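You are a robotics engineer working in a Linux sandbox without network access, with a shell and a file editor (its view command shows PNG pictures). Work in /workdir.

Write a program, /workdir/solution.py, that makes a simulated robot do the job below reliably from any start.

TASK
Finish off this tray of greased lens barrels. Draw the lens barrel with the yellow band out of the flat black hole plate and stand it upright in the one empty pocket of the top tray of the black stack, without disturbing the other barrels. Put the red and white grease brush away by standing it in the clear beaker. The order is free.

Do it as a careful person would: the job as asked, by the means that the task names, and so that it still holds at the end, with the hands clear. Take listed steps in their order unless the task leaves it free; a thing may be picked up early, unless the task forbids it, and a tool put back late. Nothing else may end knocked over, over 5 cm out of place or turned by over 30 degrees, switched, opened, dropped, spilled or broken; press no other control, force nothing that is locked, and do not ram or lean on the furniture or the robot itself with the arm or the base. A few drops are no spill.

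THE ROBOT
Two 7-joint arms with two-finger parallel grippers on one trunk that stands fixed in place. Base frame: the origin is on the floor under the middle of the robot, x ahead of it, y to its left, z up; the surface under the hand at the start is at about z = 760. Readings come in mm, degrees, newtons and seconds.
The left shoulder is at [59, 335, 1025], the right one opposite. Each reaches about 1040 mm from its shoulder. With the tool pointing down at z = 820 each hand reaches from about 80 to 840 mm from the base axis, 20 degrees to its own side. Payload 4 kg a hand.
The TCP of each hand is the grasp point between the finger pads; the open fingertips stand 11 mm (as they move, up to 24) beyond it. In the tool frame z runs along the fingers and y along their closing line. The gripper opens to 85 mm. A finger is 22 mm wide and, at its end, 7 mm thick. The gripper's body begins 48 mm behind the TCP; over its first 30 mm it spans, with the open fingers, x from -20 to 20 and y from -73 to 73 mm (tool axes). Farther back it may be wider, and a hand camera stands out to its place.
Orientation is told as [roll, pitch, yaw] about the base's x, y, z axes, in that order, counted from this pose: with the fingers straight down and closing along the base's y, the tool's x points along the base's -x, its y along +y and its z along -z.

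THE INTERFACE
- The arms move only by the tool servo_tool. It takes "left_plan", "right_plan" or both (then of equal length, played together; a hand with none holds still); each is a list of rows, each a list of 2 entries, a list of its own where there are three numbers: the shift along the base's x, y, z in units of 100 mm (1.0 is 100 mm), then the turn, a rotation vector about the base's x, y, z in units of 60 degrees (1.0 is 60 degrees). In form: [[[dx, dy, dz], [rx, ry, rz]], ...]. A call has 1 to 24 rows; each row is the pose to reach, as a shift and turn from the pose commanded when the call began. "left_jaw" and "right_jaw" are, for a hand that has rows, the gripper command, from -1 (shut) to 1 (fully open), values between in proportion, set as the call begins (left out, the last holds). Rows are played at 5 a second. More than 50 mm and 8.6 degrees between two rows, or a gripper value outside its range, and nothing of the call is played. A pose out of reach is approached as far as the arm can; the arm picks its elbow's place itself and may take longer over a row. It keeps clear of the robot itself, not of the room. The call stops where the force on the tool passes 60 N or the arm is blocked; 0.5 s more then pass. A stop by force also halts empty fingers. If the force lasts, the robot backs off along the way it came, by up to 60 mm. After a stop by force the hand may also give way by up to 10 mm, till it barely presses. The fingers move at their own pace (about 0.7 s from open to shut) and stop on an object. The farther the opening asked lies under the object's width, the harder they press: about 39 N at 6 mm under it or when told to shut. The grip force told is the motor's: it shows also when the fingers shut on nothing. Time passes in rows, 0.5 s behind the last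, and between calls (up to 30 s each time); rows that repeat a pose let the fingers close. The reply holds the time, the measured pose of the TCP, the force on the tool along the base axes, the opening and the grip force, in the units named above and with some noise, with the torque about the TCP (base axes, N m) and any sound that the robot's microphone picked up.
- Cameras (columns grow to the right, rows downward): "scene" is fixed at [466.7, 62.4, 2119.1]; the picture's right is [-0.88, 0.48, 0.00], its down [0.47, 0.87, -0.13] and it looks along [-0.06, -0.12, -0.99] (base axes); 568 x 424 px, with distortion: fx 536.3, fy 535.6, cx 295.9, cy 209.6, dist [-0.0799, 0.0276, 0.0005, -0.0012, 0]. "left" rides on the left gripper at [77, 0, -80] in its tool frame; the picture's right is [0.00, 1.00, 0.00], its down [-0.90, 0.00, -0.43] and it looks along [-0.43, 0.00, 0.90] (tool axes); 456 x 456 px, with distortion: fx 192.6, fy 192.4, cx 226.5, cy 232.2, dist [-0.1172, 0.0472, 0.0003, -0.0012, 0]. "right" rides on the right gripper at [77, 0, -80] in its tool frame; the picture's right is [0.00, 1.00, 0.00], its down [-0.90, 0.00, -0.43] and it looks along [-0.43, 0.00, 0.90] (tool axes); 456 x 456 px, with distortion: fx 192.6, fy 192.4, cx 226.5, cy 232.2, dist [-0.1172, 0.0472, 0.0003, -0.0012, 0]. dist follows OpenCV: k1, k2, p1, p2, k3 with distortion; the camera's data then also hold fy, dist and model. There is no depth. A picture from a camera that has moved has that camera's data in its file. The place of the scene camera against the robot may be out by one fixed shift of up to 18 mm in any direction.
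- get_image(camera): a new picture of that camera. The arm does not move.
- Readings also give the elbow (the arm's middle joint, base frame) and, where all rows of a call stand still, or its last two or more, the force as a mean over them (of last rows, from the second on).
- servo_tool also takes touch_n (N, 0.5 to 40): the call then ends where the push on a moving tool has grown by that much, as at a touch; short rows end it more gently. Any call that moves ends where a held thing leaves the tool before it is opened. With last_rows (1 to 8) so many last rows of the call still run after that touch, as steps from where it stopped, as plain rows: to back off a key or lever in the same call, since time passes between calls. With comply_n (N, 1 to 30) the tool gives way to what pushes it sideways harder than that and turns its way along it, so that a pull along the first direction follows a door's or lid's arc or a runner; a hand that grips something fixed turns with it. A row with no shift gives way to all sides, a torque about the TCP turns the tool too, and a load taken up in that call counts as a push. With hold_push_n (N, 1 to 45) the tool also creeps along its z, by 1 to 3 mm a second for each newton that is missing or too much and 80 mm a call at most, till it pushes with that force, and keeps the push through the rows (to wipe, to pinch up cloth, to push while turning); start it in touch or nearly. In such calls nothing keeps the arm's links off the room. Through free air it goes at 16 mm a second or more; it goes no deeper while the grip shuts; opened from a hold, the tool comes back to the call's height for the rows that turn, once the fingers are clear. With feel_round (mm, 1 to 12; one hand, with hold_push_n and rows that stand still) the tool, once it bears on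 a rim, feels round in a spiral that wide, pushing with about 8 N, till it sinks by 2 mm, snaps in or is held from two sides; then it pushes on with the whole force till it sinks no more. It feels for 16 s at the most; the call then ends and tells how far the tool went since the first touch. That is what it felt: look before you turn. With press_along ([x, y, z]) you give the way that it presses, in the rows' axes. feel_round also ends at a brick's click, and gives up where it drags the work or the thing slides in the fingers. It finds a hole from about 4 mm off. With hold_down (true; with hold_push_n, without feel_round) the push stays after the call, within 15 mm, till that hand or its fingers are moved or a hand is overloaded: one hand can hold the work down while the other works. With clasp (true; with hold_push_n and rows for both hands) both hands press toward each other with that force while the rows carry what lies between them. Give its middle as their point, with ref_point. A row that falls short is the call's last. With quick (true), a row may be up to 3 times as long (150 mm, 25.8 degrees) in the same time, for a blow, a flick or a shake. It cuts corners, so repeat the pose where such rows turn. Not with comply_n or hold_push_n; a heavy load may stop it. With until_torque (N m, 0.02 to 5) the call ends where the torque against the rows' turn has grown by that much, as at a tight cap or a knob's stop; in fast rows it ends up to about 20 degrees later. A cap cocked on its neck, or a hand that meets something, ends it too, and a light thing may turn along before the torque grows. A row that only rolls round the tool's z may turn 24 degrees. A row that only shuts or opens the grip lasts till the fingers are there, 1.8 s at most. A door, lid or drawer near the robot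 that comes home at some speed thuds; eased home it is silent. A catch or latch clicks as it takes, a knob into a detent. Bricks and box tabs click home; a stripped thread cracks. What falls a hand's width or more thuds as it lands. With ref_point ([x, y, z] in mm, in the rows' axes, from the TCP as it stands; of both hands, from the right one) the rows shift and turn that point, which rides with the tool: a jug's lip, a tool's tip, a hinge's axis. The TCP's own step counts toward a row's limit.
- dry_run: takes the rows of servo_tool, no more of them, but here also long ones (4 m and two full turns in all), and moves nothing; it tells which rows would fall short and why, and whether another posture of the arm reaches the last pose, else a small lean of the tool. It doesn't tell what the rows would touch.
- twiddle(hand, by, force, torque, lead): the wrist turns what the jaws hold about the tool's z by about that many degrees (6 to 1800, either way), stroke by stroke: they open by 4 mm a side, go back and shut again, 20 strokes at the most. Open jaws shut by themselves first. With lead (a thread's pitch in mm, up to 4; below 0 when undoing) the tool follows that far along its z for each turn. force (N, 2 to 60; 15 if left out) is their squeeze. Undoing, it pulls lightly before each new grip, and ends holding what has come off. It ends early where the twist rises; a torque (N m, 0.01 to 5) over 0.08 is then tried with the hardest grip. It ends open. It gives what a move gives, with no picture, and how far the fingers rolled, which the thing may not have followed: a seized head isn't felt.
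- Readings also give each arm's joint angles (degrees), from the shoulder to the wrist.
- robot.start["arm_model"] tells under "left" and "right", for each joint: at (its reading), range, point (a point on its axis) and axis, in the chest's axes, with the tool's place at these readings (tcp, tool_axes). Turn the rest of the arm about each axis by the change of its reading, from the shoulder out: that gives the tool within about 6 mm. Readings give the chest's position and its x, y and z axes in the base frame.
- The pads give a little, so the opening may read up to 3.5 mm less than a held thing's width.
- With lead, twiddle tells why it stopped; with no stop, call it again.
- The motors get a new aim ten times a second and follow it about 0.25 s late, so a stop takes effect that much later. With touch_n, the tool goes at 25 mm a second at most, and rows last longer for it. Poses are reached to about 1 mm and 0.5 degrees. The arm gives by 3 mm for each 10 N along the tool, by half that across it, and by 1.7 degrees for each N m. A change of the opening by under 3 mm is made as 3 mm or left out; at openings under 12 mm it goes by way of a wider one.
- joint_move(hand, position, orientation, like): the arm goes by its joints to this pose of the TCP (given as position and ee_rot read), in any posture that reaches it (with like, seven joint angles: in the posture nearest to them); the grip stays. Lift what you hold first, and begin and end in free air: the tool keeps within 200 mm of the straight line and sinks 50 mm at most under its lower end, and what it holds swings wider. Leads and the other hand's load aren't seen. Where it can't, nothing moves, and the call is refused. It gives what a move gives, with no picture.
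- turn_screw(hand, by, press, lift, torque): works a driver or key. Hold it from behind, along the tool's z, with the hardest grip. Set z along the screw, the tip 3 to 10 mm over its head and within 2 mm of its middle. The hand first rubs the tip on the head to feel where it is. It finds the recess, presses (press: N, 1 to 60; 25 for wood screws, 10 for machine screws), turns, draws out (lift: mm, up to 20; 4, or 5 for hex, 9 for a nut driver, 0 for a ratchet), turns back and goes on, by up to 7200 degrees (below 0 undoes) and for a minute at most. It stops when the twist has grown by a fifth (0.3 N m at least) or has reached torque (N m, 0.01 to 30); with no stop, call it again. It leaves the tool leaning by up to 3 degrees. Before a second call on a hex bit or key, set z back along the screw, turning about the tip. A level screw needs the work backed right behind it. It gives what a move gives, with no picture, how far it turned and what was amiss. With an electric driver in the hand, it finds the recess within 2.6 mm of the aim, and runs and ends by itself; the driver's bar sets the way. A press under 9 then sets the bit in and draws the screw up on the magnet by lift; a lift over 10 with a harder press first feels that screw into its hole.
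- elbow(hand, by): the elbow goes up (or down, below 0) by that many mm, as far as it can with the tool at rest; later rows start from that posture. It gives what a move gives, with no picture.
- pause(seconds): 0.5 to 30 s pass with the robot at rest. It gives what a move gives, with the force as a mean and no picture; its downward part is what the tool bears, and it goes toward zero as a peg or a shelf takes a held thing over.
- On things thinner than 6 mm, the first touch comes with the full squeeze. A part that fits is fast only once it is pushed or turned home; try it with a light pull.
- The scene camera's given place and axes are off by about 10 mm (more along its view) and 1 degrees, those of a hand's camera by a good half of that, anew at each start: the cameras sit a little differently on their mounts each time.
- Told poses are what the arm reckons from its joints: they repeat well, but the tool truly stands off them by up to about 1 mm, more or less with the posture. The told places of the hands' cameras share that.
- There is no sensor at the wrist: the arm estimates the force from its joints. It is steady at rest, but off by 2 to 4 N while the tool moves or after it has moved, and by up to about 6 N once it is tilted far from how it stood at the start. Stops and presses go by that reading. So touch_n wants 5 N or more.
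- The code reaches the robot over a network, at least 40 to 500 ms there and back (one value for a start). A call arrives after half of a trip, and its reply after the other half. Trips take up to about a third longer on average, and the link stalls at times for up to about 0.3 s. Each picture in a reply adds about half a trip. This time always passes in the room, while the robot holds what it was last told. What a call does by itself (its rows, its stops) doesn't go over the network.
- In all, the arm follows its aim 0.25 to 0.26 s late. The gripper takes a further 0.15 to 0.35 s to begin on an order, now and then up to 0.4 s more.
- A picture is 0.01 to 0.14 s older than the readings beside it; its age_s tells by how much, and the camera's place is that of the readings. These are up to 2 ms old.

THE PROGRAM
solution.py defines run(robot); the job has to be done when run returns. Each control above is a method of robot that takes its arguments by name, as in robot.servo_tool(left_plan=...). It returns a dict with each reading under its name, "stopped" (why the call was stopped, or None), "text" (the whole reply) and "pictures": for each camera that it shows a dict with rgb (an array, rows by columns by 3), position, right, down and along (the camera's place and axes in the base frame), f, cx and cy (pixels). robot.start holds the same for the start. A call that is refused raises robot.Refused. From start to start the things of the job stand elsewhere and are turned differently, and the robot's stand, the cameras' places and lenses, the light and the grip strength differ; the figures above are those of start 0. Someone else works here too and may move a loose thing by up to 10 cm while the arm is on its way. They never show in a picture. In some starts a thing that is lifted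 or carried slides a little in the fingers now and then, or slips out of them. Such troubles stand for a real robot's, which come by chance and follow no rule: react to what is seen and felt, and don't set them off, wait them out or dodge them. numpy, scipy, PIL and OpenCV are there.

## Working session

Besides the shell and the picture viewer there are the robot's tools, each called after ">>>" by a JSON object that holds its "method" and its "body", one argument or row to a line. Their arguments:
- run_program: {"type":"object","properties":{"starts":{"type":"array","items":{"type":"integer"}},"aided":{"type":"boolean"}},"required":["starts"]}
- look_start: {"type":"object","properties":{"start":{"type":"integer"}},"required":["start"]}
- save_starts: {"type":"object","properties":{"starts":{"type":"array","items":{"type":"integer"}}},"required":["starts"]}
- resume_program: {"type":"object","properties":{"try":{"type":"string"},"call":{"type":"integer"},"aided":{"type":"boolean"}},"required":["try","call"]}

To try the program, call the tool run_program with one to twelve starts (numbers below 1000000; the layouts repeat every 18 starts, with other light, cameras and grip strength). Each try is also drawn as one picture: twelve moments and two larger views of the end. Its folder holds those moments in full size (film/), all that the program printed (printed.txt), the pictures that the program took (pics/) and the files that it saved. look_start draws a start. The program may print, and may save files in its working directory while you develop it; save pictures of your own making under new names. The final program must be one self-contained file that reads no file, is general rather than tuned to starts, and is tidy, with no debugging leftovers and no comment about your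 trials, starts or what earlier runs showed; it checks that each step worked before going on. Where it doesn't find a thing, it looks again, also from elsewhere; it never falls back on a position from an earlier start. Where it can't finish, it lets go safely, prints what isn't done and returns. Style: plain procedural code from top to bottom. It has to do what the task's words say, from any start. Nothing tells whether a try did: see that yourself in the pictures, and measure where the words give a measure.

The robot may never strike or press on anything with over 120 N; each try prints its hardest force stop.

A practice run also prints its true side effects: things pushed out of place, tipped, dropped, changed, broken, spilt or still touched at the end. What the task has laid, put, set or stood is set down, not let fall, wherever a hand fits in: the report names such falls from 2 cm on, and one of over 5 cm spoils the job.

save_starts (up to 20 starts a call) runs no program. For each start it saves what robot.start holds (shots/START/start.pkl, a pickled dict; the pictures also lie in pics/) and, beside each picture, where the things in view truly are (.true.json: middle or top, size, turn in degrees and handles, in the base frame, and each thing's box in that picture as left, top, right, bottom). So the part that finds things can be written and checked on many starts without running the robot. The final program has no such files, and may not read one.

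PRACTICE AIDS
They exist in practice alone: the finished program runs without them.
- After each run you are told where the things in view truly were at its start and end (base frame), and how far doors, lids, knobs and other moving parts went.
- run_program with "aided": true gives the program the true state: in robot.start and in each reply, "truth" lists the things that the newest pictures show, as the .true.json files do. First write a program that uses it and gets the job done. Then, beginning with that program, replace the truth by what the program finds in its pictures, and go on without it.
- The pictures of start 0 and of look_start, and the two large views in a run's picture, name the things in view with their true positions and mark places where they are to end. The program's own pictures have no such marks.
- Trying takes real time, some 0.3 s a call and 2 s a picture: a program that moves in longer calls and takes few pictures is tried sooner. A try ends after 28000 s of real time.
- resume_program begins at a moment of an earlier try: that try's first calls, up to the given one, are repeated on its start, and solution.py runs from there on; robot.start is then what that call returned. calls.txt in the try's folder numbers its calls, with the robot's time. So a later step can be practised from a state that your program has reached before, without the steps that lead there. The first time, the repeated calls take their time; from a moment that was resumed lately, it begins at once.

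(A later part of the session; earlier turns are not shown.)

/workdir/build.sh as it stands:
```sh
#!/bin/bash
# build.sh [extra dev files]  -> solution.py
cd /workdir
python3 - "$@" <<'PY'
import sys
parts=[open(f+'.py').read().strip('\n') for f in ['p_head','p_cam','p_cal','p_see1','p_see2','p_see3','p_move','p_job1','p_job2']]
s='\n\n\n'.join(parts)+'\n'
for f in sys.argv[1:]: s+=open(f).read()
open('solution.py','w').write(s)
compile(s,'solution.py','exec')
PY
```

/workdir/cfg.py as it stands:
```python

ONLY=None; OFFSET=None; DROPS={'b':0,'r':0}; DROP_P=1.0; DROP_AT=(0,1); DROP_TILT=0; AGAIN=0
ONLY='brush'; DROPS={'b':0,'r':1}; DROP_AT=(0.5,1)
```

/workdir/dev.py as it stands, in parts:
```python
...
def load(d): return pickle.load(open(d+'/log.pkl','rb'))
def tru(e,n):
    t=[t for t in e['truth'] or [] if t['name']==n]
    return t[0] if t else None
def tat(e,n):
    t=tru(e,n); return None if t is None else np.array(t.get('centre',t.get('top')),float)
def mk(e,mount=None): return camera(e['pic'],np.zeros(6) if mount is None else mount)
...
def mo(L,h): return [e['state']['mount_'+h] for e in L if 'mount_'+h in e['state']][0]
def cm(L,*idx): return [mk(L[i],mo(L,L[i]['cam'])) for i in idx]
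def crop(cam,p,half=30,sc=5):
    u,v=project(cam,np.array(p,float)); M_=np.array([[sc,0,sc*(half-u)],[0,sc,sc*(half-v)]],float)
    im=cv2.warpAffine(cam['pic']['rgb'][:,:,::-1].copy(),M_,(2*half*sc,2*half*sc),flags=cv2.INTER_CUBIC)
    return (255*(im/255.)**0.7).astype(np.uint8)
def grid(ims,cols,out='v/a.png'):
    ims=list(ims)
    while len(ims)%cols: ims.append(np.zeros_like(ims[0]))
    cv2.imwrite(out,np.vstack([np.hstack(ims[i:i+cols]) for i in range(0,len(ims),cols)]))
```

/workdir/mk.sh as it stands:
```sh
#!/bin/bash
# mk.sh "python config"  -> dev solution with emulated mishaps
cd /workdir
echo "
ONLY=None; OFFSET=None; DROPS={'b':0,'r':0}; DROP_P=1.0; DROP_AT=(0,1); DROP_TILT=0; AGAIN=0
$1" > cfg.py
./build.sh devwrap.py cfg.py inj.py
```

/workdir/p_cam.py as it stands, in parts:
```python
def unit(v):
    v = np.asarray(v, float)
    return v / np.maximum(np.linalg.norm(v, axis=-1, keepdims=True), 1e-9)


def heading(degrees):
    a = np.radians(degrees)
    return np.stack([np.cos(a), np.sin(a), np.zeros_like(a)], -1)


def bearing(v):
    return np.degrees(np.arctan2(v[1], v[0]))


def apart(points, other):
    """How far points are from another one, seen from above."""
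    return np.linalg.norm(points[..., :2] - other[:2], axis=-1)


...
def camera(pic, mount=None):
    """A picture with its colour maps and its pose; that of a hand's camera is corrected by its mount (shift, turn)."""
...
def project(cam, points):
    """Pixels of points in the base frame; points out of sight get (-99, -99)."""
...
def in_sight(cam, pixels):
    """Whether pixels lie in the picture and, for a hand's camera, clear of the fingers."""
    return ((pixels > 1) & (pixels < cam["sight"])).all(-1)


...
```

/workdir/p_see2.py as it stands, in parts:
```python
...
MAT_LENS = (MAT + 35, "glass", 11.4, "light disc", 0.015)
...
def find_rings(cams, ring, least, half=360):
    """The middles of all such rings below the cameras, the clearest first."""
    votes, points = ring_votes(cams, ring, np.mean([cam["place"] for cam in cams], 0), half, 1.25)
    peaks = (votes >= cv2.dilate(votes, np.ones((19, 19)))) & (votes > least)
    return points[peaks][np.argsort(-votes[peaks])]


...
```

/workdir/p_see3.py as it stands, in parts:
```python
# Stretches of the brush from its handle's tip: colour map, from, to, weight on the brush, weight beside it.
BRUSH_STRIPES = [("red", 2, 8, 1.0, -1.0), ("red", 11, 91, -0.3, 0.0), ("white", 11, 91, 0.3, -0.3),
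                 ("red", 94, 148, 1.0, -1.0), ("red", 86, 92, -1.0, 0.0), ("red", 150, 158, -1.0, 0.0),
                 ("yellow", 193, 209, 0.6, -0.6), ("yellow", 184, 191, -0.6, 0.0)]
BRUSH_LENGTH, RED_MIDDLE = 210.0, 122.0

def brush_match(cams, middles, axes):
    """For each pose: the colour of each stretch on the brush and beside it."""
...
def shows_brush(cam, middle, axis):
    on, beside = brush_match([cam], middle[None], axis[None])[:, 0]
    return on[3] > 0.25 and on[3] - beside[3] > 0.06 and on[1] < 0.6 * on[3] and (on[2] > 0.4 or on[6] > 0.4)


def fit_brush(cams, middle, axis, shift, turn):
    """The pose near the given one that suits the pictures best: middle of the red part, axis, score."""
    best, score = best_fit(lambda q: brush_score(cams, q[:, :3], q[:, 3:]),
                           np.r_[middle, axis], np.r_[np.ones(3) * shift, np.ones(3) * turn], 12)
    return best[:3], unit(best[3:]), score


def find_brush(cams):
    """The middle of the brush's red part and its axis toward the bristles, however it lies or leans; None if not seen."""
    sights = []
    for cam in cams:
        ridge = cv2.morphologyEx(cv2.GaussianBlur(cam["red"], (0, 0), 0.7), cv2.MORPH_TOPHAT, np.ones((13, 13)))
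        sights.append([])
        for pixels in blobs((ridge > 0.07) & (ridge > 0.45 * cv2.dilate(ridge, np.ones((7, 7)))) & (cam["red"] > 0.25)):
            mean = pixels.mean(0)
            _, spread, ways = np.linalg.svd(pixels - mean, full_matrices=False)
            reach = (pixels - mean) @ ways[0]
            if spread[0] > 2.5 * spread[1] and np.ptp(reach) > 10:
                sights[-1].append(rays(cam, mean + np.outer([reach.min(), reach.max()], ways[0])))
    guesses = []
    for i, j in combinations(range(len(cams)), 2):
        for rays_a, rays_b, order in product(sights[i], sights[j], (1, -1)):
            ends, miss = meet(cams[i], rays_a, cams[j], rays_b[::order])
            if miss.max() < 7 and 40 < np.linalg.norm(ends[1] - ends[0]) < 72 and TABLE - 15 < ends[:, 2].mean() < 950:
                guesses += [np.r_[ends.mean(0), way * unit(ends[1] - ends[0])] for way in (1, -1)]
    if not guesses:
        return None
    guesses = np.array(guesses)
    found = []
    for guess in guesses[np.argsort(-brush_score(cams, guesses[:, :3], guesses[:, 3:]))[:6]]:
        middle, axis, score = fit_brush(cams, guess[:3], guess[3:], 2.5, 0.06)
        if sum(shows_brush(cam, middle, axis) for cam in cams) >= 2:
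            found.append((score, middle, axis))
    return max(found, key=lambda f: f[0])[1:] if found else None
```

View /workdir/v/a.png

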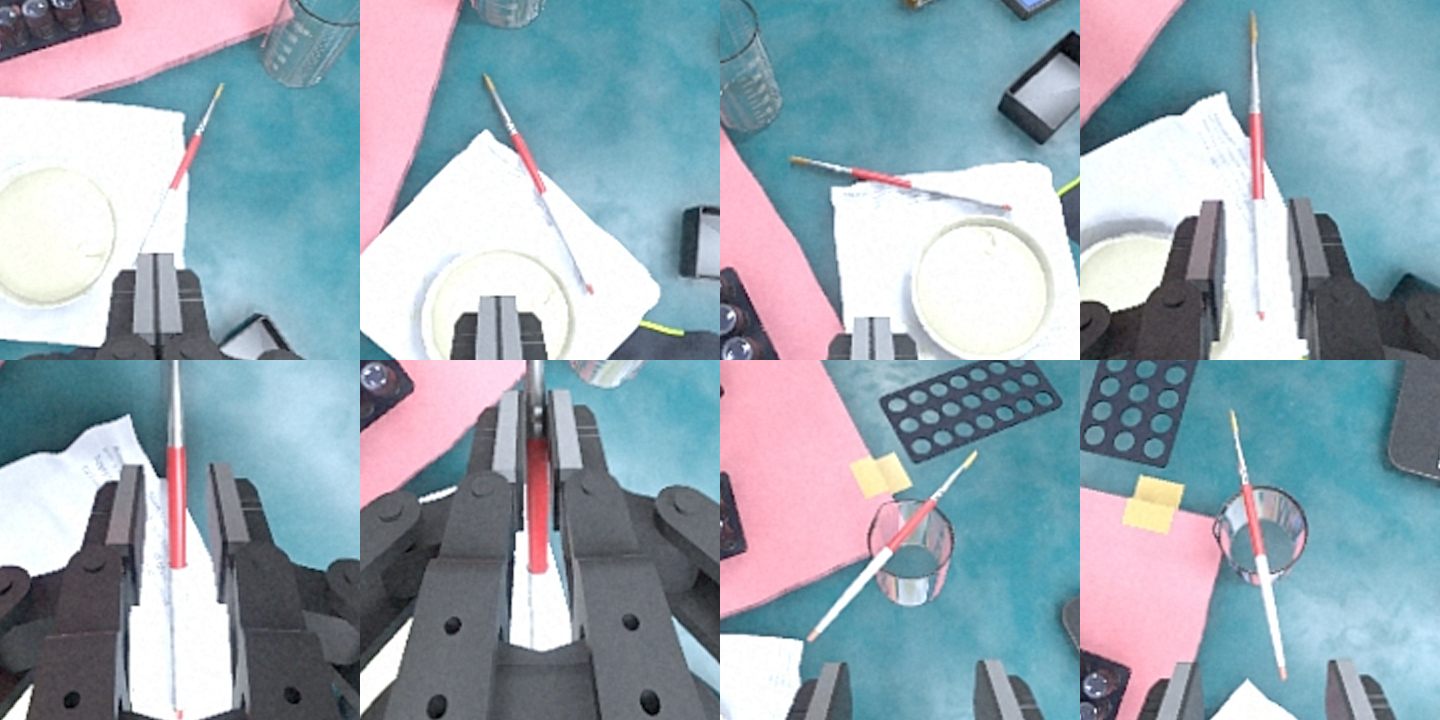

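```bash
cd /workdir && cat > t_bsets.py <<'EOF'
from dev import *
n='grease brush'; out=[]
for f in sorted(glob.glob('runs/*/log.pkl')):
    d=f[:-8]
    try: L=load(d); m=mo(L,'right')
    except Exception: continue
    grp=[]; 
    def flush():
        global grp
        if len(grp)>=3:
            es=[L[i] for i in grp]; T=[tru(e,n) for e in es if tru(e,n)]
            if T:
                c=np.array(T[0]['centre'],float); cams=[mk(e,m) for e in es]
                if sum(in_sight(k,project(k,c)) for k in cams)>=2: out.append((d,list(grp),m,[e['pic'] for e in es],c,T[0]['yaw']))
        grp=[]
    for i,e in enumerate(L):
        if e['cam']!='right' or e['tag'] not in('calibrate','stand_brush'): flush(); continue
        if grp and (L[grp[-1]]['tag']!=e['tag'] or (e['tag']=='stand_brush' and len(grp)>=3 and e['state']['right_ee_rot'][1]>36 and L[grp[-1]]['state']['right_ee_rot'][1]>36) or (e['tag']=='stand_brush' and len(grp)>=4)): flush()
        grp.append(i)
    flush()
pickle.dump(out,open('bsets.pkl','wb')); print(len(out))
EOF
python3 t_bsets.py; cat > t_bf.py <<'EOF'
from dev import *
S=pickle.load(open('bsets.pkl','rb')); bad=0; rows=[]
for d,idx,m,pics,c,yaw in S:
    cams=[camera(p,m) for p in pics]; b=find_brush(cams)
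    if b is None: print(d[5:],idx[0],len(idx),'NONE',c); continue
    mid,ax=b; err=np.linalg.norm(mid-17*ax-c); 
    ok=ax@heading(yaw)>0
    if not ok: ax=-ax
    a=fit_brush(cams,mid,ax,2.5,0.06); w=fit_brush(cams,mid,-ax,2.5,0.06)
    fa=brush_match(cams,a[0][None],a[1][None])[:,0]; fw=brush_match(cams,w[0][None],w[1][None])[:,0]
    rows.append((d,idx[0],fa,fw,a[2],w[2]))
    if not ok or err>4 or a[2]-w[2]<0.15: print(d[5:],idx[0],len(idx),c,'err %.1f'%err,ok,'%.2f %.2f'%(a[2],w[2]))
pickle.dump(rows,open('brows.pkl','wb')); print(len(rows),'of',len(S))
EOF
time python3 t_bf.py
```

```text
52
011_start2 33 3 [ 775. -263.  855.] err 1.4 True 0.55 0.40
011_start201 33 3 [ 828. -156.  854.] err 2.0 True 0.55 0.40
016_start0 17 3 [ 723. -157.  855.] err 2.2 True 0.56 0.41
016_start12 17 3 [ 882. -107.  855.] err 3.8 True 0.55 0.42
016_start5 17 3 [ 873. -106.  855.] err 3.5 True 0.57 0.42
020_start2 34 4 [ 642. -267.  769.] err 0.7 True 0.37 0.29
020_start2 38 3 [ 642. -267.  769.] err 2.0 True 0.32 0.27
020_start2 46 3 [ 774. -259.  855.] err 2.4 True 0.55 0.40
024_start14 17 3 [ 775. -119.  855.] err 1.7 True 0.55 0.41
024_start3 17 3 [ 824. -150.  855.] err 2.4 True 0.56 0.42
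024_start7 17 3 [ 897. -106.  853.] err 1.8 True 0.54 0.39
025_start12 14 3 [ 697. -187.  767.] err 33.3 False 0.28 0.32
025_start12 23 3 [ 848. -117.  859.] err 2.8 True 0.41 0.34
025_start12 26 3 [ 848. -117.  859.] err 2.5 True 0.43 0.35
025_start14 14 4 [ 631. -110.  765.] err 1.9 True 0.49 0.38
025_start15 14 4 [ 649. -193.  766.] err 1.5 True 0.39 0.36
025_start15 18 3 [ 649. -193.  766.] err 1.8 True 0.34 0.33
025_start15 24 3 [ 773. -157.  854.] err 1.8 True 0.57 0.42
025_start7 24 3 [ 897. -107.  853.] err 0.7 True 0.54 0.41
025_start9 14 4 [ 622. -239.  769.] err 1.7 True 0.33 0.26
025_start9 18 3 [ 622. -239.  769.] err 1.8 True 0.24 0.20
025_start9 24 3 [ 774. -207.  855.] err 2.5 True 0.51 0.39
52 of 52
real	1m37.743s
user	1m37.665s
sys	0m0.272s
```

```bash
cd /workdir && cat > t_x.py <<'EOF'
from dev import *
np.set_printoptions(precision=2)
rows=pickle.load(open('brows.pkl','rb'))
print([s[:3] for s in BRUSH_STRIPES])
A=np.array([r[2] for r in rows]); W=np.array([r[3] for r in rows])
for nm,X in (('right on',A[:,0]),('right beside',A[:,1]),('wrong on',W[:,0]),('wrong beside',W[:,1]),('d on',A[:,0]-W[:,0]),('d contrast',A[:,0]-A[:,1]-W[:,0]+W[:,1])):
    print(nm); print(np.percentile(X,[0,10,50,100],axis=0))
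for r in rows:
    if r[4]-r[5]<0.1: print(r[0][5:],r[1],'on',r[2][0]-r[3][0],'con',r[2][0]-r[2][1]-r[3][0]+r[3][1])
EOF
python3 t_x.py
```

```text
[('red', 2, 8), ('red', 11, 91), ('white', 11, 91), ('red', 94, 148), ('red', 86, 92), ('red', 150, 158), ('yellow', 193, 209), ('yellow', 184, 191)]
right on
[[0.   0.   0.67 0.28 0.01 0.01 0.11 0.  ]
 [0.05 0.   0.79 0.36 0.02 0.02 0.54 0.  ]
 [0.13 0.01 0.9  0.44 0.04 0.04 0.76 0.02]
 [0.28 0.03 0.99 0.61 0.09 0.11 0.99 0.25]]
right beside
[[0.   0.   0.33 0.   0.   0.   0.   0.  ]
 [0.   0.   0.38 0.   0.   0.   0.   0.  ]
 [0.01 0.   0.46 0.01 0.   0.   0.   0.  ]
 [0.16 0.02 0.96 0.06 0.05 0.02 0.2  0.13]]
wrong on
[[0.   0.   0.5  0.28 0.01 0.01 0.   0.  ]
 [0.   0.   0.59 0.35 0.01 0.02 0.   0.  ]
 [0.   0.01 0.69 0.44 0.04 0.04 0.   0.  ]
 [0.27 0.04 0.96 0.6  0.1  0.1  0.12 0.13]]
wrong beside
[[0.   0.   0.19 0.   0.   0.   0.   0.  ]
 [0.   0.   0.25 0.   0.   0.   0.   0.  ]
 [0.   0.   0.36 0.01 0.   0.   0.   0.  ]
 [0.23 0.03 0.85 0.06 0.02 0.05 0.14 0.17]]
d on
[[-0.11 -0.03 -0.24 -0.01 -0.07 -0.03  0.11 -0.07]
 [ 0.   -0.01 -0.03 -0.   -0.02 -0.01  0.54  0.  ]
 [ 0.11 -0.    0.24  0.   -0.    0.    0.76  0.02]
 [ 0.27  0.02  0.47  0.04  0.02  0.06  0.97  0.17]]
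d contrast
[[-0.02 -0.02 -0.29 -0.01 -0.07 -0.02  0.11  0.  ]
 [ 0.01 -0.02 -0.13 -0.   -0.04 -0.01  0.54  0.  ]
 [ 0.1   0.    0.1   0.    0.    0.    0.75  0.02]
 [ 0.27  0.01  0.39  0.05  0.03  0.07  0.97  0.13]]
020_start2 34 on [-0.05 -0.    0.36 -0.   -0.01  0.    0.9   0.03] con [ 0.06  0.   -0.24 -0.   -0.01  0.    0.91  0.03]
020_start2 38 on [-0.11 -0.    0.21 -0.    0.    0.    0.8   0.04] con [ 0.03  0.01 -0.23  0.    0.    0.    0.79  0.04]
025_start12 14 on [ 0.08 -0.    0.42  0.   -0.    0.01  0.11  0.  ] con [ 0.08 -0.   -0.25  0.   -0.01  0.01  0.11  0.  ]
025_start12 23 on [ 0.08 -0.    0.37 -0.    0.   -0.    0.13  0.  ] con [ 0.08 -0.01  0.16 -0.   -0.05  0.05  0.13  0.  ]
025_start12 26 on [ 0.07 -0.    0.37  0.   -0.01  0.01  0.2   0.  ] con [ 0.07 -0.01  0.15  0.   -0.05  0.05  0.2   0.  ]
025_start15 14 on [ 0.08  0.    0.47 -0.01 -0.01  0.01  0.56  0.01] con [ 0.08  0.   -0.19 -0.01 -0.01  0.01  0.56  0.01]
025_start15 18 on [ 0.06 -0.01  0.23 -0.   -0.    0.    0.53  0.01] con [ 0.06 -0.   -0.29 -0.   -0.    0.    0.53  0.01]
025_start9 14 on [ 0.1   0.01  0.35 -0.   -0.01 -0.    0.41  0.  ] con [ 0.17  0.01 -0.06 -0.   -0.02 -0.    0.46  0.04]
025_start9 18 on [ 0.01  0.01  0.26  0.    0.01 -0.01  0.28  0.  ] con [ 0.16  0.01 -0.06  0.    0.01 -0.01  0.28  0.  ]
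```

```bash
cd /workdir && python3 - <<'EOF'
s=open('p_see3.py').read()
a=s.index('BRUSH_STRIPES = '); b=s.index('BRUSH_LENGTH, RED')
s=s[:a]+'''BRUSH_STRIPES = [("red", 2, 8, 1.5, -1.5), ("red", 11, 91, -0.3, 0.0), ("white", 11, 91, 0.28, -0.1),
                 ("red", 94, 148, 1.0, -1.0), ("red", 86, 92, -1.0, 0.0), ("red", 150, 158, -1.0, 0.0),
                 ("yellow", 193, 209, 1.0, -1.0), ("yellow", 184, 191, -0.6, 0.0)]
'''+s[b:]
s=s.replace('on[3] > 0.25 and','on[3] > 0.2 and')
open('p_see3.py','w').write(s)
s=open('t_bf.py').read()
s=s.replace("rows.append((d,idx[0],fa,fw,a[2],w[2]))","rows.append((d,idx[0],fa,fw,a[2],w[2],err,(bearing(ax)-yaw+180)%360-180))").replace("a[2]-w[2]<0.15","a[2]-w[2]<0.14")
s+="print('err',np.percentile([r[6] for r in rows],[50,90,100]),'yaw',np.percentile(np.abs([r[7] for r in rows]),[50,90,100]))\n"
open('t_bf.py','w').write(s)
EOF
time python3 t_bf.py
```

```text
025_start12 14 3 [ 697. -187.  767.] err 3.3 True 0.45 0.35
025_start12 23 3 [ 848. -117.  859.] err 2.6 True 0.50 0.38
025_start12 26 3 [ 848. -117.  859.] err 2.4 True 0.53 0.39
025_start9 18 3 [ 622. -239.  769.] err 1.5 True 0.42 0.29
52 of 52
err [1.8 3.  3.6] yaw [0.3 0.6 0.8]
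real	1m42.569s
user	1m41.976s
sys	0m0.306s
```

```bash
cd /workdir && ./mk.sh "ONLY='brush'; DROPS={'b':0,'r':1}; DROP_AT=(0.1,0.7); AGAIN=2"
```

```text
(no output)
```

>>> {"method": "run_program", "body": {
  "starts": [0,1,2,5,8,12],
  "aided": true
}}

```text
start 0: the program ran to its end; ended at 237 s after 111 calls; force stops 0; side effects: none; picture: runs/026_start0/film.png
truly, at the start (base frame, mm): sample lens barrel middle [434.0, 44.0, 790.0], turned -90.0 degrees; front right pocket top [438.0, 167.0, 854.0], turned -77.0 degrees; grease brush middle [384.0, -211.0, 764.0], turned 65.0 degrees; beaker top [700.0, -170.0, 764.0], turned -90.0 degrees; lens barrel middle [428.0, 211.0, 872.0], turned -90.0 degrees; lens barrel middle [483.0, 178.0, 872.0], turned -90.0 degrees; lens barrel middle [473.0, 222.0, 872.0], turned -90.0 degrees; lens barrel middle [418.0, 255.0, 872.0], turned -90.0 degrees; lens barrel middle [463.0, 265.0, 872.0], turned -90.0 degrees; lens barrel middle [528.0, 188.0, 872.0], turned -90.0 degrees; lens barrel middle [518.0, 232.0, 872.0], turned -90.0 degrees; lens barrel middle [408.0, 299.0, 872.0], turned -90.0 degrees; lens barrel middle [508.0, 276.0, 872.0], turned -90.0 degrees; lens barrel middle [453.0, 309.0, 872.0], turned -90.0 degrees; top blister tray middle [512.0, 253.0, 862.0], turned -77.0 degrees; greased lens barrel middle [572.0, 198.0, 872.0], turned -137.0 degrees
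truly, at the end (base frame, mm): sample lens barrel middle [434.0, 44.0, 790.0], turned -90.0 degrees; front right pocket top [438.0, 167.0, 854.0], turned -77.0 degrees; grease brush middle [723.0, -157.0, 854.0], turned -156.0 degrees; beaker top [700.0, -170.0, 764.0], turned -90.0 degrees; lens barrel middle [453.0, 309.0, 872.0], turned -90.0 degrees; lens barrel middle [498.0, 320.0, 872.0], turned -90.0 degrees; lens barrel middle [408.0, 299.0, 872.0], turned -90.0 degrees; greased lens barrel middle [542.0, 330.0, 872.0], turned -136.0 degrees; lens barrel middle [463.0, 265.0, 872.0], turned -90.0 degrees; lens barrel middle [508.0, 276.0, 872.0], turned -90.0 degrees; lens barrel middle [418.0, 255.0, 872.0], turned -90.0 degrees; greased lens barrel middle [587.0, 340.0, 872.0], turned 154.0 degrees; greased lens barrel middle [552.0, 286.0, 872.0], turned -128.0 degrees; top blister tray middle [512.0, 253.0, 862.0], turned -77.0 degrees; lens barrel middle [473.0, 222.0, 872.0], turned -90.0 degrees; greased lens barrel middle [597.0, 296.0, 872.0], turned -67.0 degrees
70 brush [ 392. -198.  765.] 65 0 [1, 122, 1, 0] [-0. -1. 20.]
79 drop at [ 733. -156.  994.] -> [625. -82. 776.] 91.0 8
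79 ['lower_brush'] emulated: the held thing left the tool
126 brush [621. -63. 756.] 85 40 [1, 175, 1, 0] [-53.  -0.  16.]
190 brush [ 712. -160.  859.] 23 -1 [-1, 175, 1, 0] [-87.   0.  16.]
t 237 pics 36 takes 0/3 pokes 0

start 1: the program ran to its end; ended at 161 s after 82 calls; force stops 0; side effects: none; picture: runs/026_start1/film.png
truly, at the start (base frame, mm): sample lens barrel middle [484.0, 44.0, 790.0], turned -90.0 degrees; front right pocket top [488.0, 167.0, 854.0], turned -77.0 degrees; grease brush middle [434.0, -211.0, 764.0], turned 65.0 degrees; beaker top [750.0, -170.0, 764.0], turned -90.0 degrees; lens barrel middle [478.0, 211.0, 872.0], turned -90.0 degrees; lens barrel middle [468.0, 255.0, 872.0], turned -90.0 degrees; lens barrel middle [533.0, 178.0, 872.0], turned -90.0 degrees; lens barrel middle [523.0, 222.0, 872.0], turned -90.0 degrees; lens barrel middle [513.0, 265.0, 872.0], turned -90.0 degrees; lens barrel middle [458.0, 299.0, 872.0], turned -90.0 degrees; lens barrel middle [578.0, 188.0, 872.0], turned -90.0 degrees; lens barrel middle [568.0, 232.0, 872.0], turned -90.0 degrees; lens barrel middle [503.0, 309.0, 872.0], turned -90.0 degrees; lens barrel middle [558.0, 276.0, 872.0], turned -90.0 degrees; top blister tray middle [562.0, 253.0, 862.0], turned -77.0 degrees; lens barrel middle [548.0, 320.0, 872.0], turned -90.0 degrees
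truly, at the end (base frame, mm): sample lens barrel middle [484.0, 44.0, 790.0], turned -90.0 degrees; front right pocket top [488.0, 167.0, 854.0], turned -77.0 degrees; grease brush middle [773.0, -157.0, 854.0], turned -156.0 degrees; beaker top [750.0, -170.0, 764.0], turned -90.0 degrees; lens barrel middle [458.0, 299.0, 872.0], turned -90.0 degrees; lens barrel middle [503.0, 309.0, 872.0], turned -90.0 degrees; lens barrel middle [548.0, 320.0, 872.0], turned -90.0 degrees; lens barrel middle [468.0, 255.0, 872.0], turned -90.0 degrees; lens barrel middle [513.0, 265.0, 872.0], turned -90.0 degrees; lens barrel middle [558.0, 276.0, 872.0], turned -90.0 degrees; greased lens barrel middle [602.0, 286.0, 872.0], turned -128.0 degrees; lens barrel middle [478.0, 211.0, 872.0], turned -90.0 degrees; lens barrel middle [523.0, 222.0, 872.0], turned -90.0 degrees; top blister tray middle [562.0, 253.0, 862.0], turned -77.0 degrees; lens barrel middle [568.0, 232.0, 872.0], turned -90.0 degrees; black mesh dust cover middle [461.0, -372.0, 793.0], its own corners [[397.0, -328.0, 762.0], [359.0, -434.0, 762.0], [556.0, -470.0, 765.0], [555.0, -279.0, 762.0]], 66% lying open
62 brush [ 439. -196.  765.] 65 0 [1, 122, 1, 0] [-0. -0. 20.]
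70 drop at [ 781. -155.  994.] -> [ 721. -123.  771.] 42.0 173
70 ['lower_brush'] emulated: the held thing left the tool
117 brush [ 731. -110.  771.] 42 3 [-1, 175, 1, 0] [-86.  -0.  19.]
t 161 pics 27 takes 0/2 pokes 0

start 2: the program ran to its end; ended at 104 s after 50 calls; force stops 0; side effects: none; picture: runs/026_start2/film.png
truly, at the start (base frame, mm): sample lens barrel middle [484.0, -56.0, 790.0], turned -90.0 degrees; front right pocket top [488.0, 67.0, 854.0], turned -77.0 degrees; grease brush middle [434.0, -311.0, 764.0], turned 65.0 degrees; beaker top [750.0, -270.0, 764.0], turned -90.0 degrees; lens barrel middle [478.0, 111.0, 872.0], turned -90.0 degrees; lens barrel middle [533.0, 78.0, 872.0], turned -90.0 degrees; lens barrel middle [523.0, 122.0, 872.0], turned -90.0 degrees; lens barrel middle [468.0, 155.0, 872.0], turned -90.0 degrees; lens barrel middle [578.0, 88.0, 872.0], turned -90.0 degrees; lens barrel middle [513.0, 165.0, 872.0], turned -90.0 degrees; lens barrel middle [568.0, 132.0, 872.0], turned -90.0 degrees; lens barrel middle [458.0, 199.0, 872.0], turned -90.0 degrees; lens barrel middle [558.0, 176.0, 872.0], turned -90.0 degrees; top blister tray middle [562.0, 153.0, 862.0], turned -77.0 degrees; lens barrel middle [503.0, 209.0, 872.0], turned -90.0 degrees; greased lens barrel middle [622.0, 98.0, 872.0], turned -137.0 degrees
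truly, at the end (base frame, mm): sample lens barrel middle [484.0, -56.0, 790.0], turned -90.0 degrees; front right pocket top [488.0, 67.0, 854.0], turned -77.0 degrees; grease brush middle [774.0, -260.0, 855.0], turned 19.0 degrees; beaker top [750.0, -270.0, 764.0], turned -90.0 degrees; lens barrel middle [503.0, 209.0, 872.0], turned -90.0 degrees; lens barrel middle [458.0, 199.0, 872.0], turned -90.0 degrees; lens barrel middle [548.0, 220.0, 872.0], turned -90.0 degrees; black mesh dust cover middle [462.0, -471.0, 794.0], its own corners [[397.0, -428.0, 762.0], [358.0, -526.0, 763.0], [556.0, -570.0, 765.0], [554.0, -378.0, 762.0]], 65% lying open; greased lens barrel middle [592.0, 230.0, 872.0], turned -136.0 degrees; lens barrel middle [513.0, 165.0, 872.0], turned -90.0 degrees; lens barrel middle [468.0, 155.0, 872.0], turned -90.0 degrees; greased lens barrel middle [637.0, 240.0, 872.0], turned 154.0 degrees; lens barrel middle [558.0, 176.0, 872.0], turned -90.0 degrees; greased lens barrel middle [602.0, 186.0, 872.0], turned -128.0 degrees; grease dish middle [527.0, -286.0, 773.0], turned -90.0 degrees; top blister tray middle [562.0, 153.0, 862.0], turned -77.0 degrees
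truly, parts that move: loupe case lid turns from 0 (shut) to 100 (open) degrees: -0 at the start, -0 to -0 on the way, -0 at the end
66 brush [ 441. -297.  763.] 65 0 [1, 122, 1, 0] [ 1. -0. 22.]
74 drop at [ 760. -262.  895.] -> [ 774. -260.  855.] 19.0 70
74 ['lower_brush'] emulated: the held thing left the tool
t 104 pics 18 takes 0/1 pokes 0

start 5: the program ran to its end; ended at 183 s after 88 calls; force stops 0; side effects: none; picture: runs/026_start5/film.png
truly, at the start (base frame, mm): sample lens barrel middle [584.0, 94.0, 790.0], turned -90.0 degrees; front right pocket top [588.0, 217.0, 854.0], turned -77.0 degrees; grease brush middle [534.0, -161.0, 764.0], turned 65.0 degrees; beaker top [850.0, -120.0, 764.0], turned -90.0 degrees; lens barrel middle [578.0, 261.0, 872.0], turned -90.0 degrees; lens barrel middle [568.0, 305.0, 872.0], turned -90.0 degrees; lens barrel middle [558.0, 349.0, 872.0], turned -90.0 degrees; lens barrel middle [623.0, 272.0, 872.0], turned -90.0 degrees; lens barrel middle [633.0, 228.0, 872.0], turned -90.0 degrees; lens barrel middle [613.0, 315.0, 872.0], turned -90.0 degrees; folded white wipe middle [507.0, -91.0, 765.0], its own corners [[511.0, -29.0, 761.0], [504.0, -29.0, 762.0], [500.0, -31.0, 763.0], [511.0, -33.0, 764.0]], 28% lying open; lens barrel middle [603.0, 359.0, 872.0], turned -90.0 degrees; black mesh dust cover middle [562.0, -321.0, 794.0], its own corners [[497.0, -278.0, 762.0], [458.0, -376.0, 763.0], [656.0, -420.0, 765.0], [654.0, -228.0, 762.0]], 65% lying open; lens barrel middle [668.0, 282.0, 872.0], turned -90.0 degrees; lens barrel middle [534.0, 128.0, 790.0], turned -150.0 degrees; lens barrel middle [678.0, 238.0, 872.0], turned -90.0 degrees
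truly, at the end (base frame, mm): sample lens barrel middle [584.0, 94.0, 790.0], turned -90.0 degrees; front right pocket top [588.0, 217.0, 854.0], turned -77.0 degrees; grease brush middle [873.0, -107.0, 855.0], turned 23.0 degrees; beaker top [850.0, -120.0, 764.0], turned -90.0 degrees; lens barrel middle [558.0, 349.0, 872.0], turned -90.0 degrees; lens barrel middle [568.0, 305.0, 872.0], turned -90.0 degrees; lens barrel middle [603.0, 359.0, 872.0], turned -90.0 degrees; lens barrel middle [613.0, 315.0, 872.0], turned -90.0 degrees; lens barrel middle [578.0, 261.0, 872.0], turned -90.0 degrees; lens barrel middle [648.0, 370.0, 872.0], turned -90.0 degrees; clear tray cover middle [569.0, -559.0, 858.0], turned -100.0 degrees; lens barrel middle [623.0, 272.0, 872.0], turned -90.0 degrees; clear tray cover middle [569.0, -559.0, 850.0], turned -100.0 degrees; lens barrel middle [658.0, 326.0, 872.0], turned -90.0 degrees; clear tray cover middle [569.0, -559.0, 841.0], turned -100.0 degrees; clear tray cover middle [569.0, -558.0, 833.0], turned -100.0 degrees
truly, parts that move: loupe case lid turns from 0 (shut) to 100 (open) degrees: -0 at the start, -0 to -0 on the way, -0 at the end
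67 brush [ 541. -147.  765.] 65 0 [1, 122, 1, 0] [-0.  0. 20.]
76 drop at [ 881. -104.  995.] -> [731. -50. 772.] -26.0 90
76 ['lower_brush'] emulated: the held thing left the tool
139 brush [745. -59. 774.] -25 -4 [1, 122, 1, 15] [-1.  0. 16.]
t 183 pics 30 takes 0/2 pokes 0

start 8: the program ran to its end; ended at 143 s after 79 calls; force stops 0; side effects: none; picture: runs/026_start8/film.png
truly, at the start (base frame, mm): sample lens barrel middle [484.0, 44.0, 790.0], turned -90.0 degrees; front right pocket top [488.0, 167.0, 854.0], turned -77.0 degrees; grease brush middle [434.0, -211.0, 764.0], turned 65.0 degrees; beaker top [750.0, -170.0, 764.0], turned -90.0 degrees; lens barrel middle [478.0, 211.0, 872.0], turned -90.0 degrees; lens barrel middle [468.0, 255.0, 872.0], turned -90.0 degrees; lens barrel middle [523.0, 222.0, 872.0], turned -90.0 degrees; lens barrel middle [533.0, 178.0, 872.0], turned -90.0 degrees; lens barrel middle [513.0, 265.0, 872.0], turned -90.0 degrees; lens barrel middle [458.0, 299.0, 872.0], turned -90.0 degrees; lens barrel middle [503.0, 309.0, 872.0], turned -90.0 degrees; lens barrel middle [568.0, 232.0, 872.0], turned -90.0 degrees; lens barrel middle [578.0, 188.0, 872.0], turned -90.0 degrees; lens barrel middle [558.0, 276.0, 872.0], turned -90.0 degrees; top blister tray middle [562.0, 253.0, 862.0], turned -77.0 degrees; lens barrel middle [548.0, 320.0, 872.0], turned -90.0 degrees
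truly, at the end (base frame, mm): sample lens barrel middle [484.0, 44.0, 790.0], turned -90.0 degrees; front right pocket top [488.0, 167.0, 854.0], turned -77.0 degrees; grease brush middle [772.0, -156.0, 855.0], turned 24.0 degrees; beaker top [749.0, -170.0, 764.0], turned -90.0 degrees; lens barrel middle [458.0, 299.0, 872.0], turned -90.0 degrees; lens barrel middle [503.0, 309.0, 872.0], turned -90.0 degrees; lens barrel middle [548.0, 320.0, 872.0], turned -90.0 degrees; lens barrel middle [468.0, 255.0, 872.0], turned -90.0 degrees; lens barrel middle [513.0, 265.0, 872.0], turned -90.0 degrees; greased lens barrel middle [592.0, 330.0, 872.0], turned -136.0 degrees; lens barrel middle [558.0, 276.0, 872.0], turned -90.0 degrees; greased lens barrel middle [602.0, 286.0, 872.0], turned -128.0 degrees; lens barrel middle [478.0, 211.0, 872.0], turned -90.0 degrees; lens barrel middle [523.0, 222.0, 872.0], turned -90.0 degrees; top blister tray middle [562.0, 253.0, 862.0], turned -77.0 degrees; lens barrel middle [568.0, 232.0, 872.0], turned -90.0 degrees
truly, parts that move: bench scale tare button slides from 0 (shut) to 2 (open) mm: -0 at the start, -0 to -0 on the way, -0 at the end
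58 brush [ 441. -197.  765.] 65 0 [1, 122, 1, 0] [-1. -0. 20.]
66 drop at [ 783. -155.  968.] -> [ 797. -160.  876.] 15.0 47
66 ['lower_brush'] emulated: the held thing left the tool
105 brush [ 808. -157.  888.] 15 43 [1, 122, 1, 0] [-0.  0. 15.]
t 143 pics 27 takes 0/2 pokes 0

start 12: the program ran to its end; ended at 131 s after 68 calls; force stops 0; side effects: none; picture: runs/026_start12/film.png
truly, at the start (base frame, mm): sample lens barrel middle [534.0, 44.0, 790.0], turned -90.0 degrees; front right pocket top [538.0, 167.0, 854.0], turned -77.0 degrees; grease brush middle [484.0, -211.0, 764.0], turned 65.0 degrees; beaker top [858.0, -118.0, 764.0], turned -77.0 degrees; lens barrel middle [528.0, 211.0, 872.0], turned -90.0 degrees; lens barrel middle [583.0, 178.0, 872.0], turned -90.0 degrees; lens barrel middle [518.0, 255.0, 872.0], turned -90.0 degrees; lens barrel middle [573.0, 222.0, 872.0], turned -90.0 degrees; folded white wipe middle [457.0, -141.0, 765.0], its own corners [[461.0, -79.0, 761.0], [454.0, -79.0, 762.0], [450.0, -81.0, 763.0], [461.0, -83.0, 764.0]], 28% lying open; lens barrel middle [563.0, 265.0, 872.0], turned -90.0 degrees; lens barrel middle [508.0, 299.0, 872.0], turned -90.0 degrees; lens barrel middle [628.0, 188.0, 872.0], turned -90.0 degrees; lens barrel middle [618.0, 232.0, 872.0], turned -90.0 degrees; lens barrel middle [553.0, 309.0, 872.0], turned -90.0 degrees; lens barrel middle [608.0, 276.0, 872.0], turned -90.0 degrees; top blister tray middle [612.0, 253.0, 862.0], turned -77.0 degrees
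truly, at the end (base frame, mm): sample lens barrel middle [534.0, 44.0, 790.0], turned -90.0 degrees; front right pocket top [538.0, 167.0, 854.0], turned -77.0 degrees; grease brush middle [854.0, -47.0, 776.0], turned -19.0 degrees; beaker top [858.0, -118.0, 764.0], turned -77.0 degrees; lens barrel middle [508.0, 299.0, 872.0], turned -90.0 degrees; lens barrel middle [553.0, 309.0, 872.0], turned -90.0 degrees; lens barrel middle [518.0, 255.0, 872.0], turned -90.0 degrees; lens barrel middle [598.0, 320.0, 872.0], turned -90.0 degrees; lens barrel middle [563.0, 265.0, 872.0], turned -90.0 degrees; lens barrel middle [608.0, 276.0, 872.0], turned -90.0 degrees; lens barrel middle [528.0, 211.0, 872.0], turned -90.0 degrees; greased lens barrel middle [642.0, 330.0, 872.0], turned -136.0 degrees; lens barrel middle [573.0, 222.0, 872.0], turned -90.0 degrees; black mesh dust cover middle [512.0, -371.0, 794.0], its own corners [[447.0, -328.0, 762.0], [408.0, -426.0, 763.0], [606.0, -470.0, 765.0], [604.0, -278.0, 762.0]], 65% lying open; clear tray cover middle [519.0, -609.0, 858.0], turned -100.0 degrees; top blister tray middle [612.0, 253.0, 862.0], turned -77.0 degrees
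truly, parts that move: bench scale tare button slides from 0 (shut) to 2 (open) mm: -0 at the start, -0 to -0 on the way, -0 at the end
71 brush [ 490. -195.  764.] 65 0 [1, 122, 1, 0] [ 0. -1. 21.]
79 drop at [ 888. -101.  967.] -> [854. -47. 776.] -19.0 135
79 ['lower_brush'] emulated: the held thing left the tool
Not done: the brush is not in the beaker; it lies where the hand can't take it.
t 128 pics 24 takes 0/1 pokes 0
```

```bash
cd /workdir && grep -n "find_brush\|fit_brush\|shows_brush\|> take\|pic " runs/026_start0/log.txt | sed -n 16,50p | cut -c1-140 | grep -v pic; cat > t_x.py <<'EOF'
from dev import *
L=load('runs/026_start0')
ims=[]
for i in [14,15,16,17,21,22]:
    e=L[i]; cam=cm(L,i)[0]; ims.append(crop(cam,tat(e,'grease brush'),90,2))
L=load('runs/026_start12')
for i in [15,19]:
    e=L[i]; cam=cm(L,i)[0]; ims.append(crop(cam,tat(e,'grease brush'),90,2))
grid(ims,4)
EOF
python3 t_x.py; grep dry runs/026_start12/log.txt | cut -c1-170
```

```text
43:  60.2  = fit_brush [[391.39, -197.24, 765.34], [0.43, 0.9, 0.01], 0.79]
44:  60.2  = shows_brush True
47:  62.5  = fit_brush [[391.43, -197.84, 765.34], [0.43, 0.9, 0.01], 0.84]
48:  62.5  = shows_brush True
75:  97.2  = find_brush  [[620.63, -63.1, 755.6], [0.07, 0.76, 0.64]] cpu 0.31
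87: 112.1 > take_brush
90: 115.7  = fit_brush [[624.17, -59.62, 755.6], [-0.02, 0.78, 0.63], 0.37]
91: 115.7  = shows_brush True
123: 159.4  = find_brush  [[711.61, -160.02, 858.8], [0.92, 0.4, -0.02]] cpu 0.84
136: 175.0 > take_brush
172: 224.2  = find_brush  [[715.07, -161.76, 838.14], [-0.47, -0.21, -0.86]] cpu 0.82
 128.0    dry right hand would fall short: row 2, 3, 4, 5, 6, 7 (row 2: joint 6 at its end (1 is at the shoulder); short by 111.0 mm and 26.0 degrees; another posture of 
 128.0    dry right hand would fall short: row 2, 3, 4, 5, 6 (row 2: joint 6 at its end (1 is at the shoulder); short by 198.0 mm and 15.0 degrees; another posture of the
 128.0    dry right hand would fall short: row 1, 2, 3, 4, 5, 6, 7, 8, 9 (row 1: joint 6 at its end (1 is at the shoulder); short by 83.0 mm and 7.0 degrees; another post
 128.0    dry right hand would fall short: row 1, 2, 3, 4, 5, 6, 7, 8, 9, 10 (row 1: joint 6 at its end (1 is at the shoulder); short by 129.0 mm and 12.0 degrees; no cle
 128.0    dry right hand would fall short: row 3, 4, 5, 6 (row 3: joint 4 at its end (1 is at the shoulder); short by 29.0 mm and 8.0 degrees; another posture of the arm 
 128.0    dry right hand would fall short: row 10, 11, 12, 13 (row 10: joint 4 at its end (1 is at the shoulder); short by 12.0 mm and 11.0 degrees; no clear posture reac
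```

View /workdir/v/a.png

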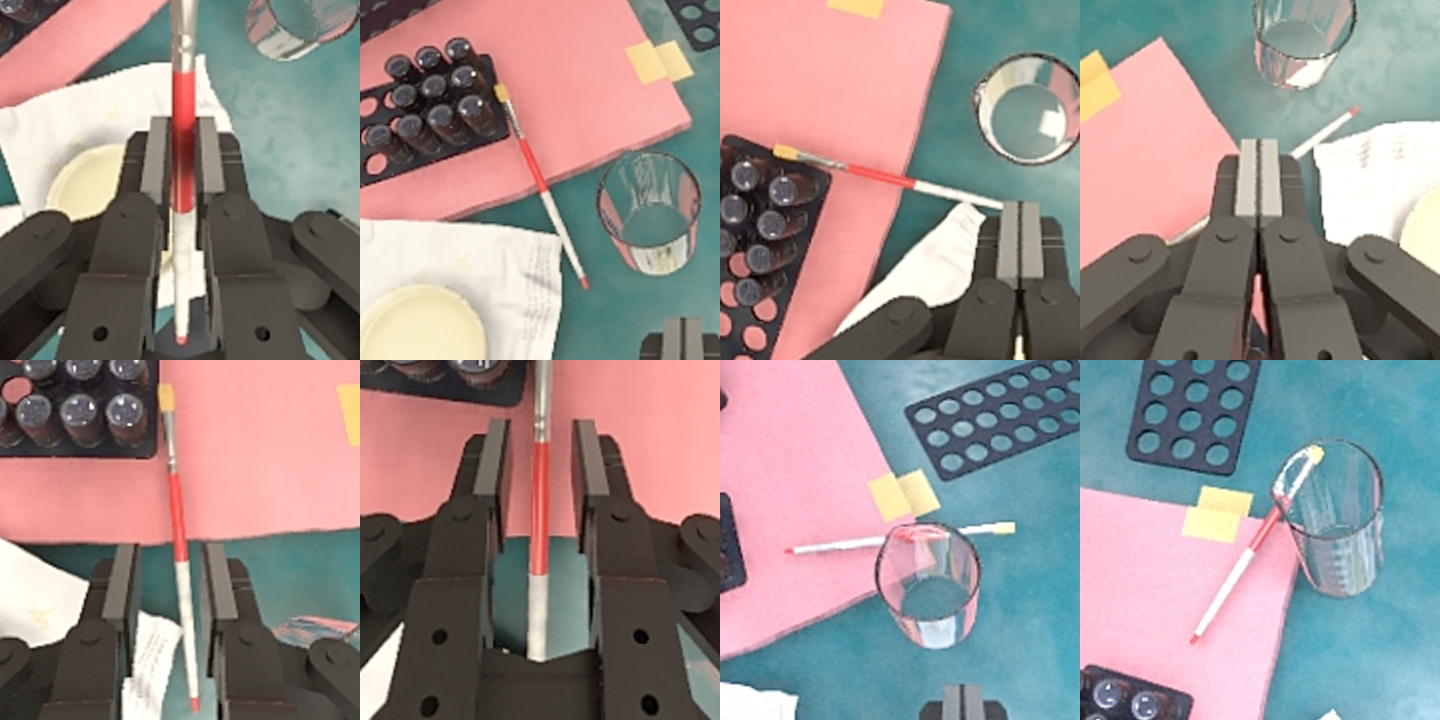

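```bash
cd /workdir && python3 t_bsets.py && cat > t_x.py <<'EOF'
from dev import *
np.set_printoptions(precision=2)
L=load('runs/026_start0'); cams=cm(L,15,16,17,18)
c=tat(L[15],'grease brush'); ax=unit(heading(91.)+[0,0,0.14]); print('true',fit_brush(cams,c+17*ax,ax,2.5,0.06))
src=open('p_see3.py').read().replace("    guesses = np.array(guesses)\n","    guesses = np.array(guesses); print(guesses[::2], [len(s) for s in sights])\n").replace("        if sum(shows","        print(guess,middle,axis,score,[shows_brush(cam, middle, axis) for cam in cams])\n        if sum(shows")
exec(src); print(find_brush(cams))
for i,cam in zip((15,16,17,18),cams): print(project(cam,c+17*ax),cam['place'])
S=pickle.load(open('bsets.pkl','rb'))
for d,idx,m,pics,c,yaw in S:
    cams=[camera(p,m) for p in pics]; r=find_rings(cams,MAT_LENS,0.55); k=apart(r,c)<110
    if k.any(): print(d[5:],idx[0],c,r[k][:,:2].round().tolist())
EOF
python3 t_x.py
```

```text
76
true (array([624.38, -66.64, 779.06]), array([-0.02,  0.99,  0.12]), np.float64(0.42914492402046456))
[[621.2  -56.49 759.81  -0.1   -0.61  -0.79]] [7, 5, 0, 0]
[621.2  -56.49 759.81   0.1    0.61   0.79] [620.23 -61.36 754.09] [0.06 0.8  0.6 ] 0.2868380054796535 [np.True_, np.True_, np.False_, np.False_]
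[621.2  -56.49 759.81  -0.1   -0.61  -0.79] [621.18 -58.81 758.62] [-0.07 -0.85 -0.53] 0.07987992897832558 [np.True_, np.True_, np.False_, np.False_]
(array([620.23, -61.36, 754.09]), array([0.06, 0.8 , 0.6 ]))
[148.29 178.58] [ 678.56 -271.19 1093.58]
[152.78 242.54] [ 669.87 -172.74 1088.79]
[215.29 282.27] [ 629.89  -84.14 1093.18]
[198.31 270.17] [ 596.39  -98.34 1118.28]
026_start0 15 [625. -82. 776.] [[597.0, -6.0]]
026_start0 18 [625. -82. 776.] [[597.0, -5.0], [569.0, -4.0]]
026_start5 18 [731. -50. 772.] [[718.0, 48.0], [692.0, 51.0], [747.0, 45.0]]
026_start5 21 [731. -50. 772.] [[719.0, 48.0], [746.0, 46.0], [691.0, 51.0]]
```

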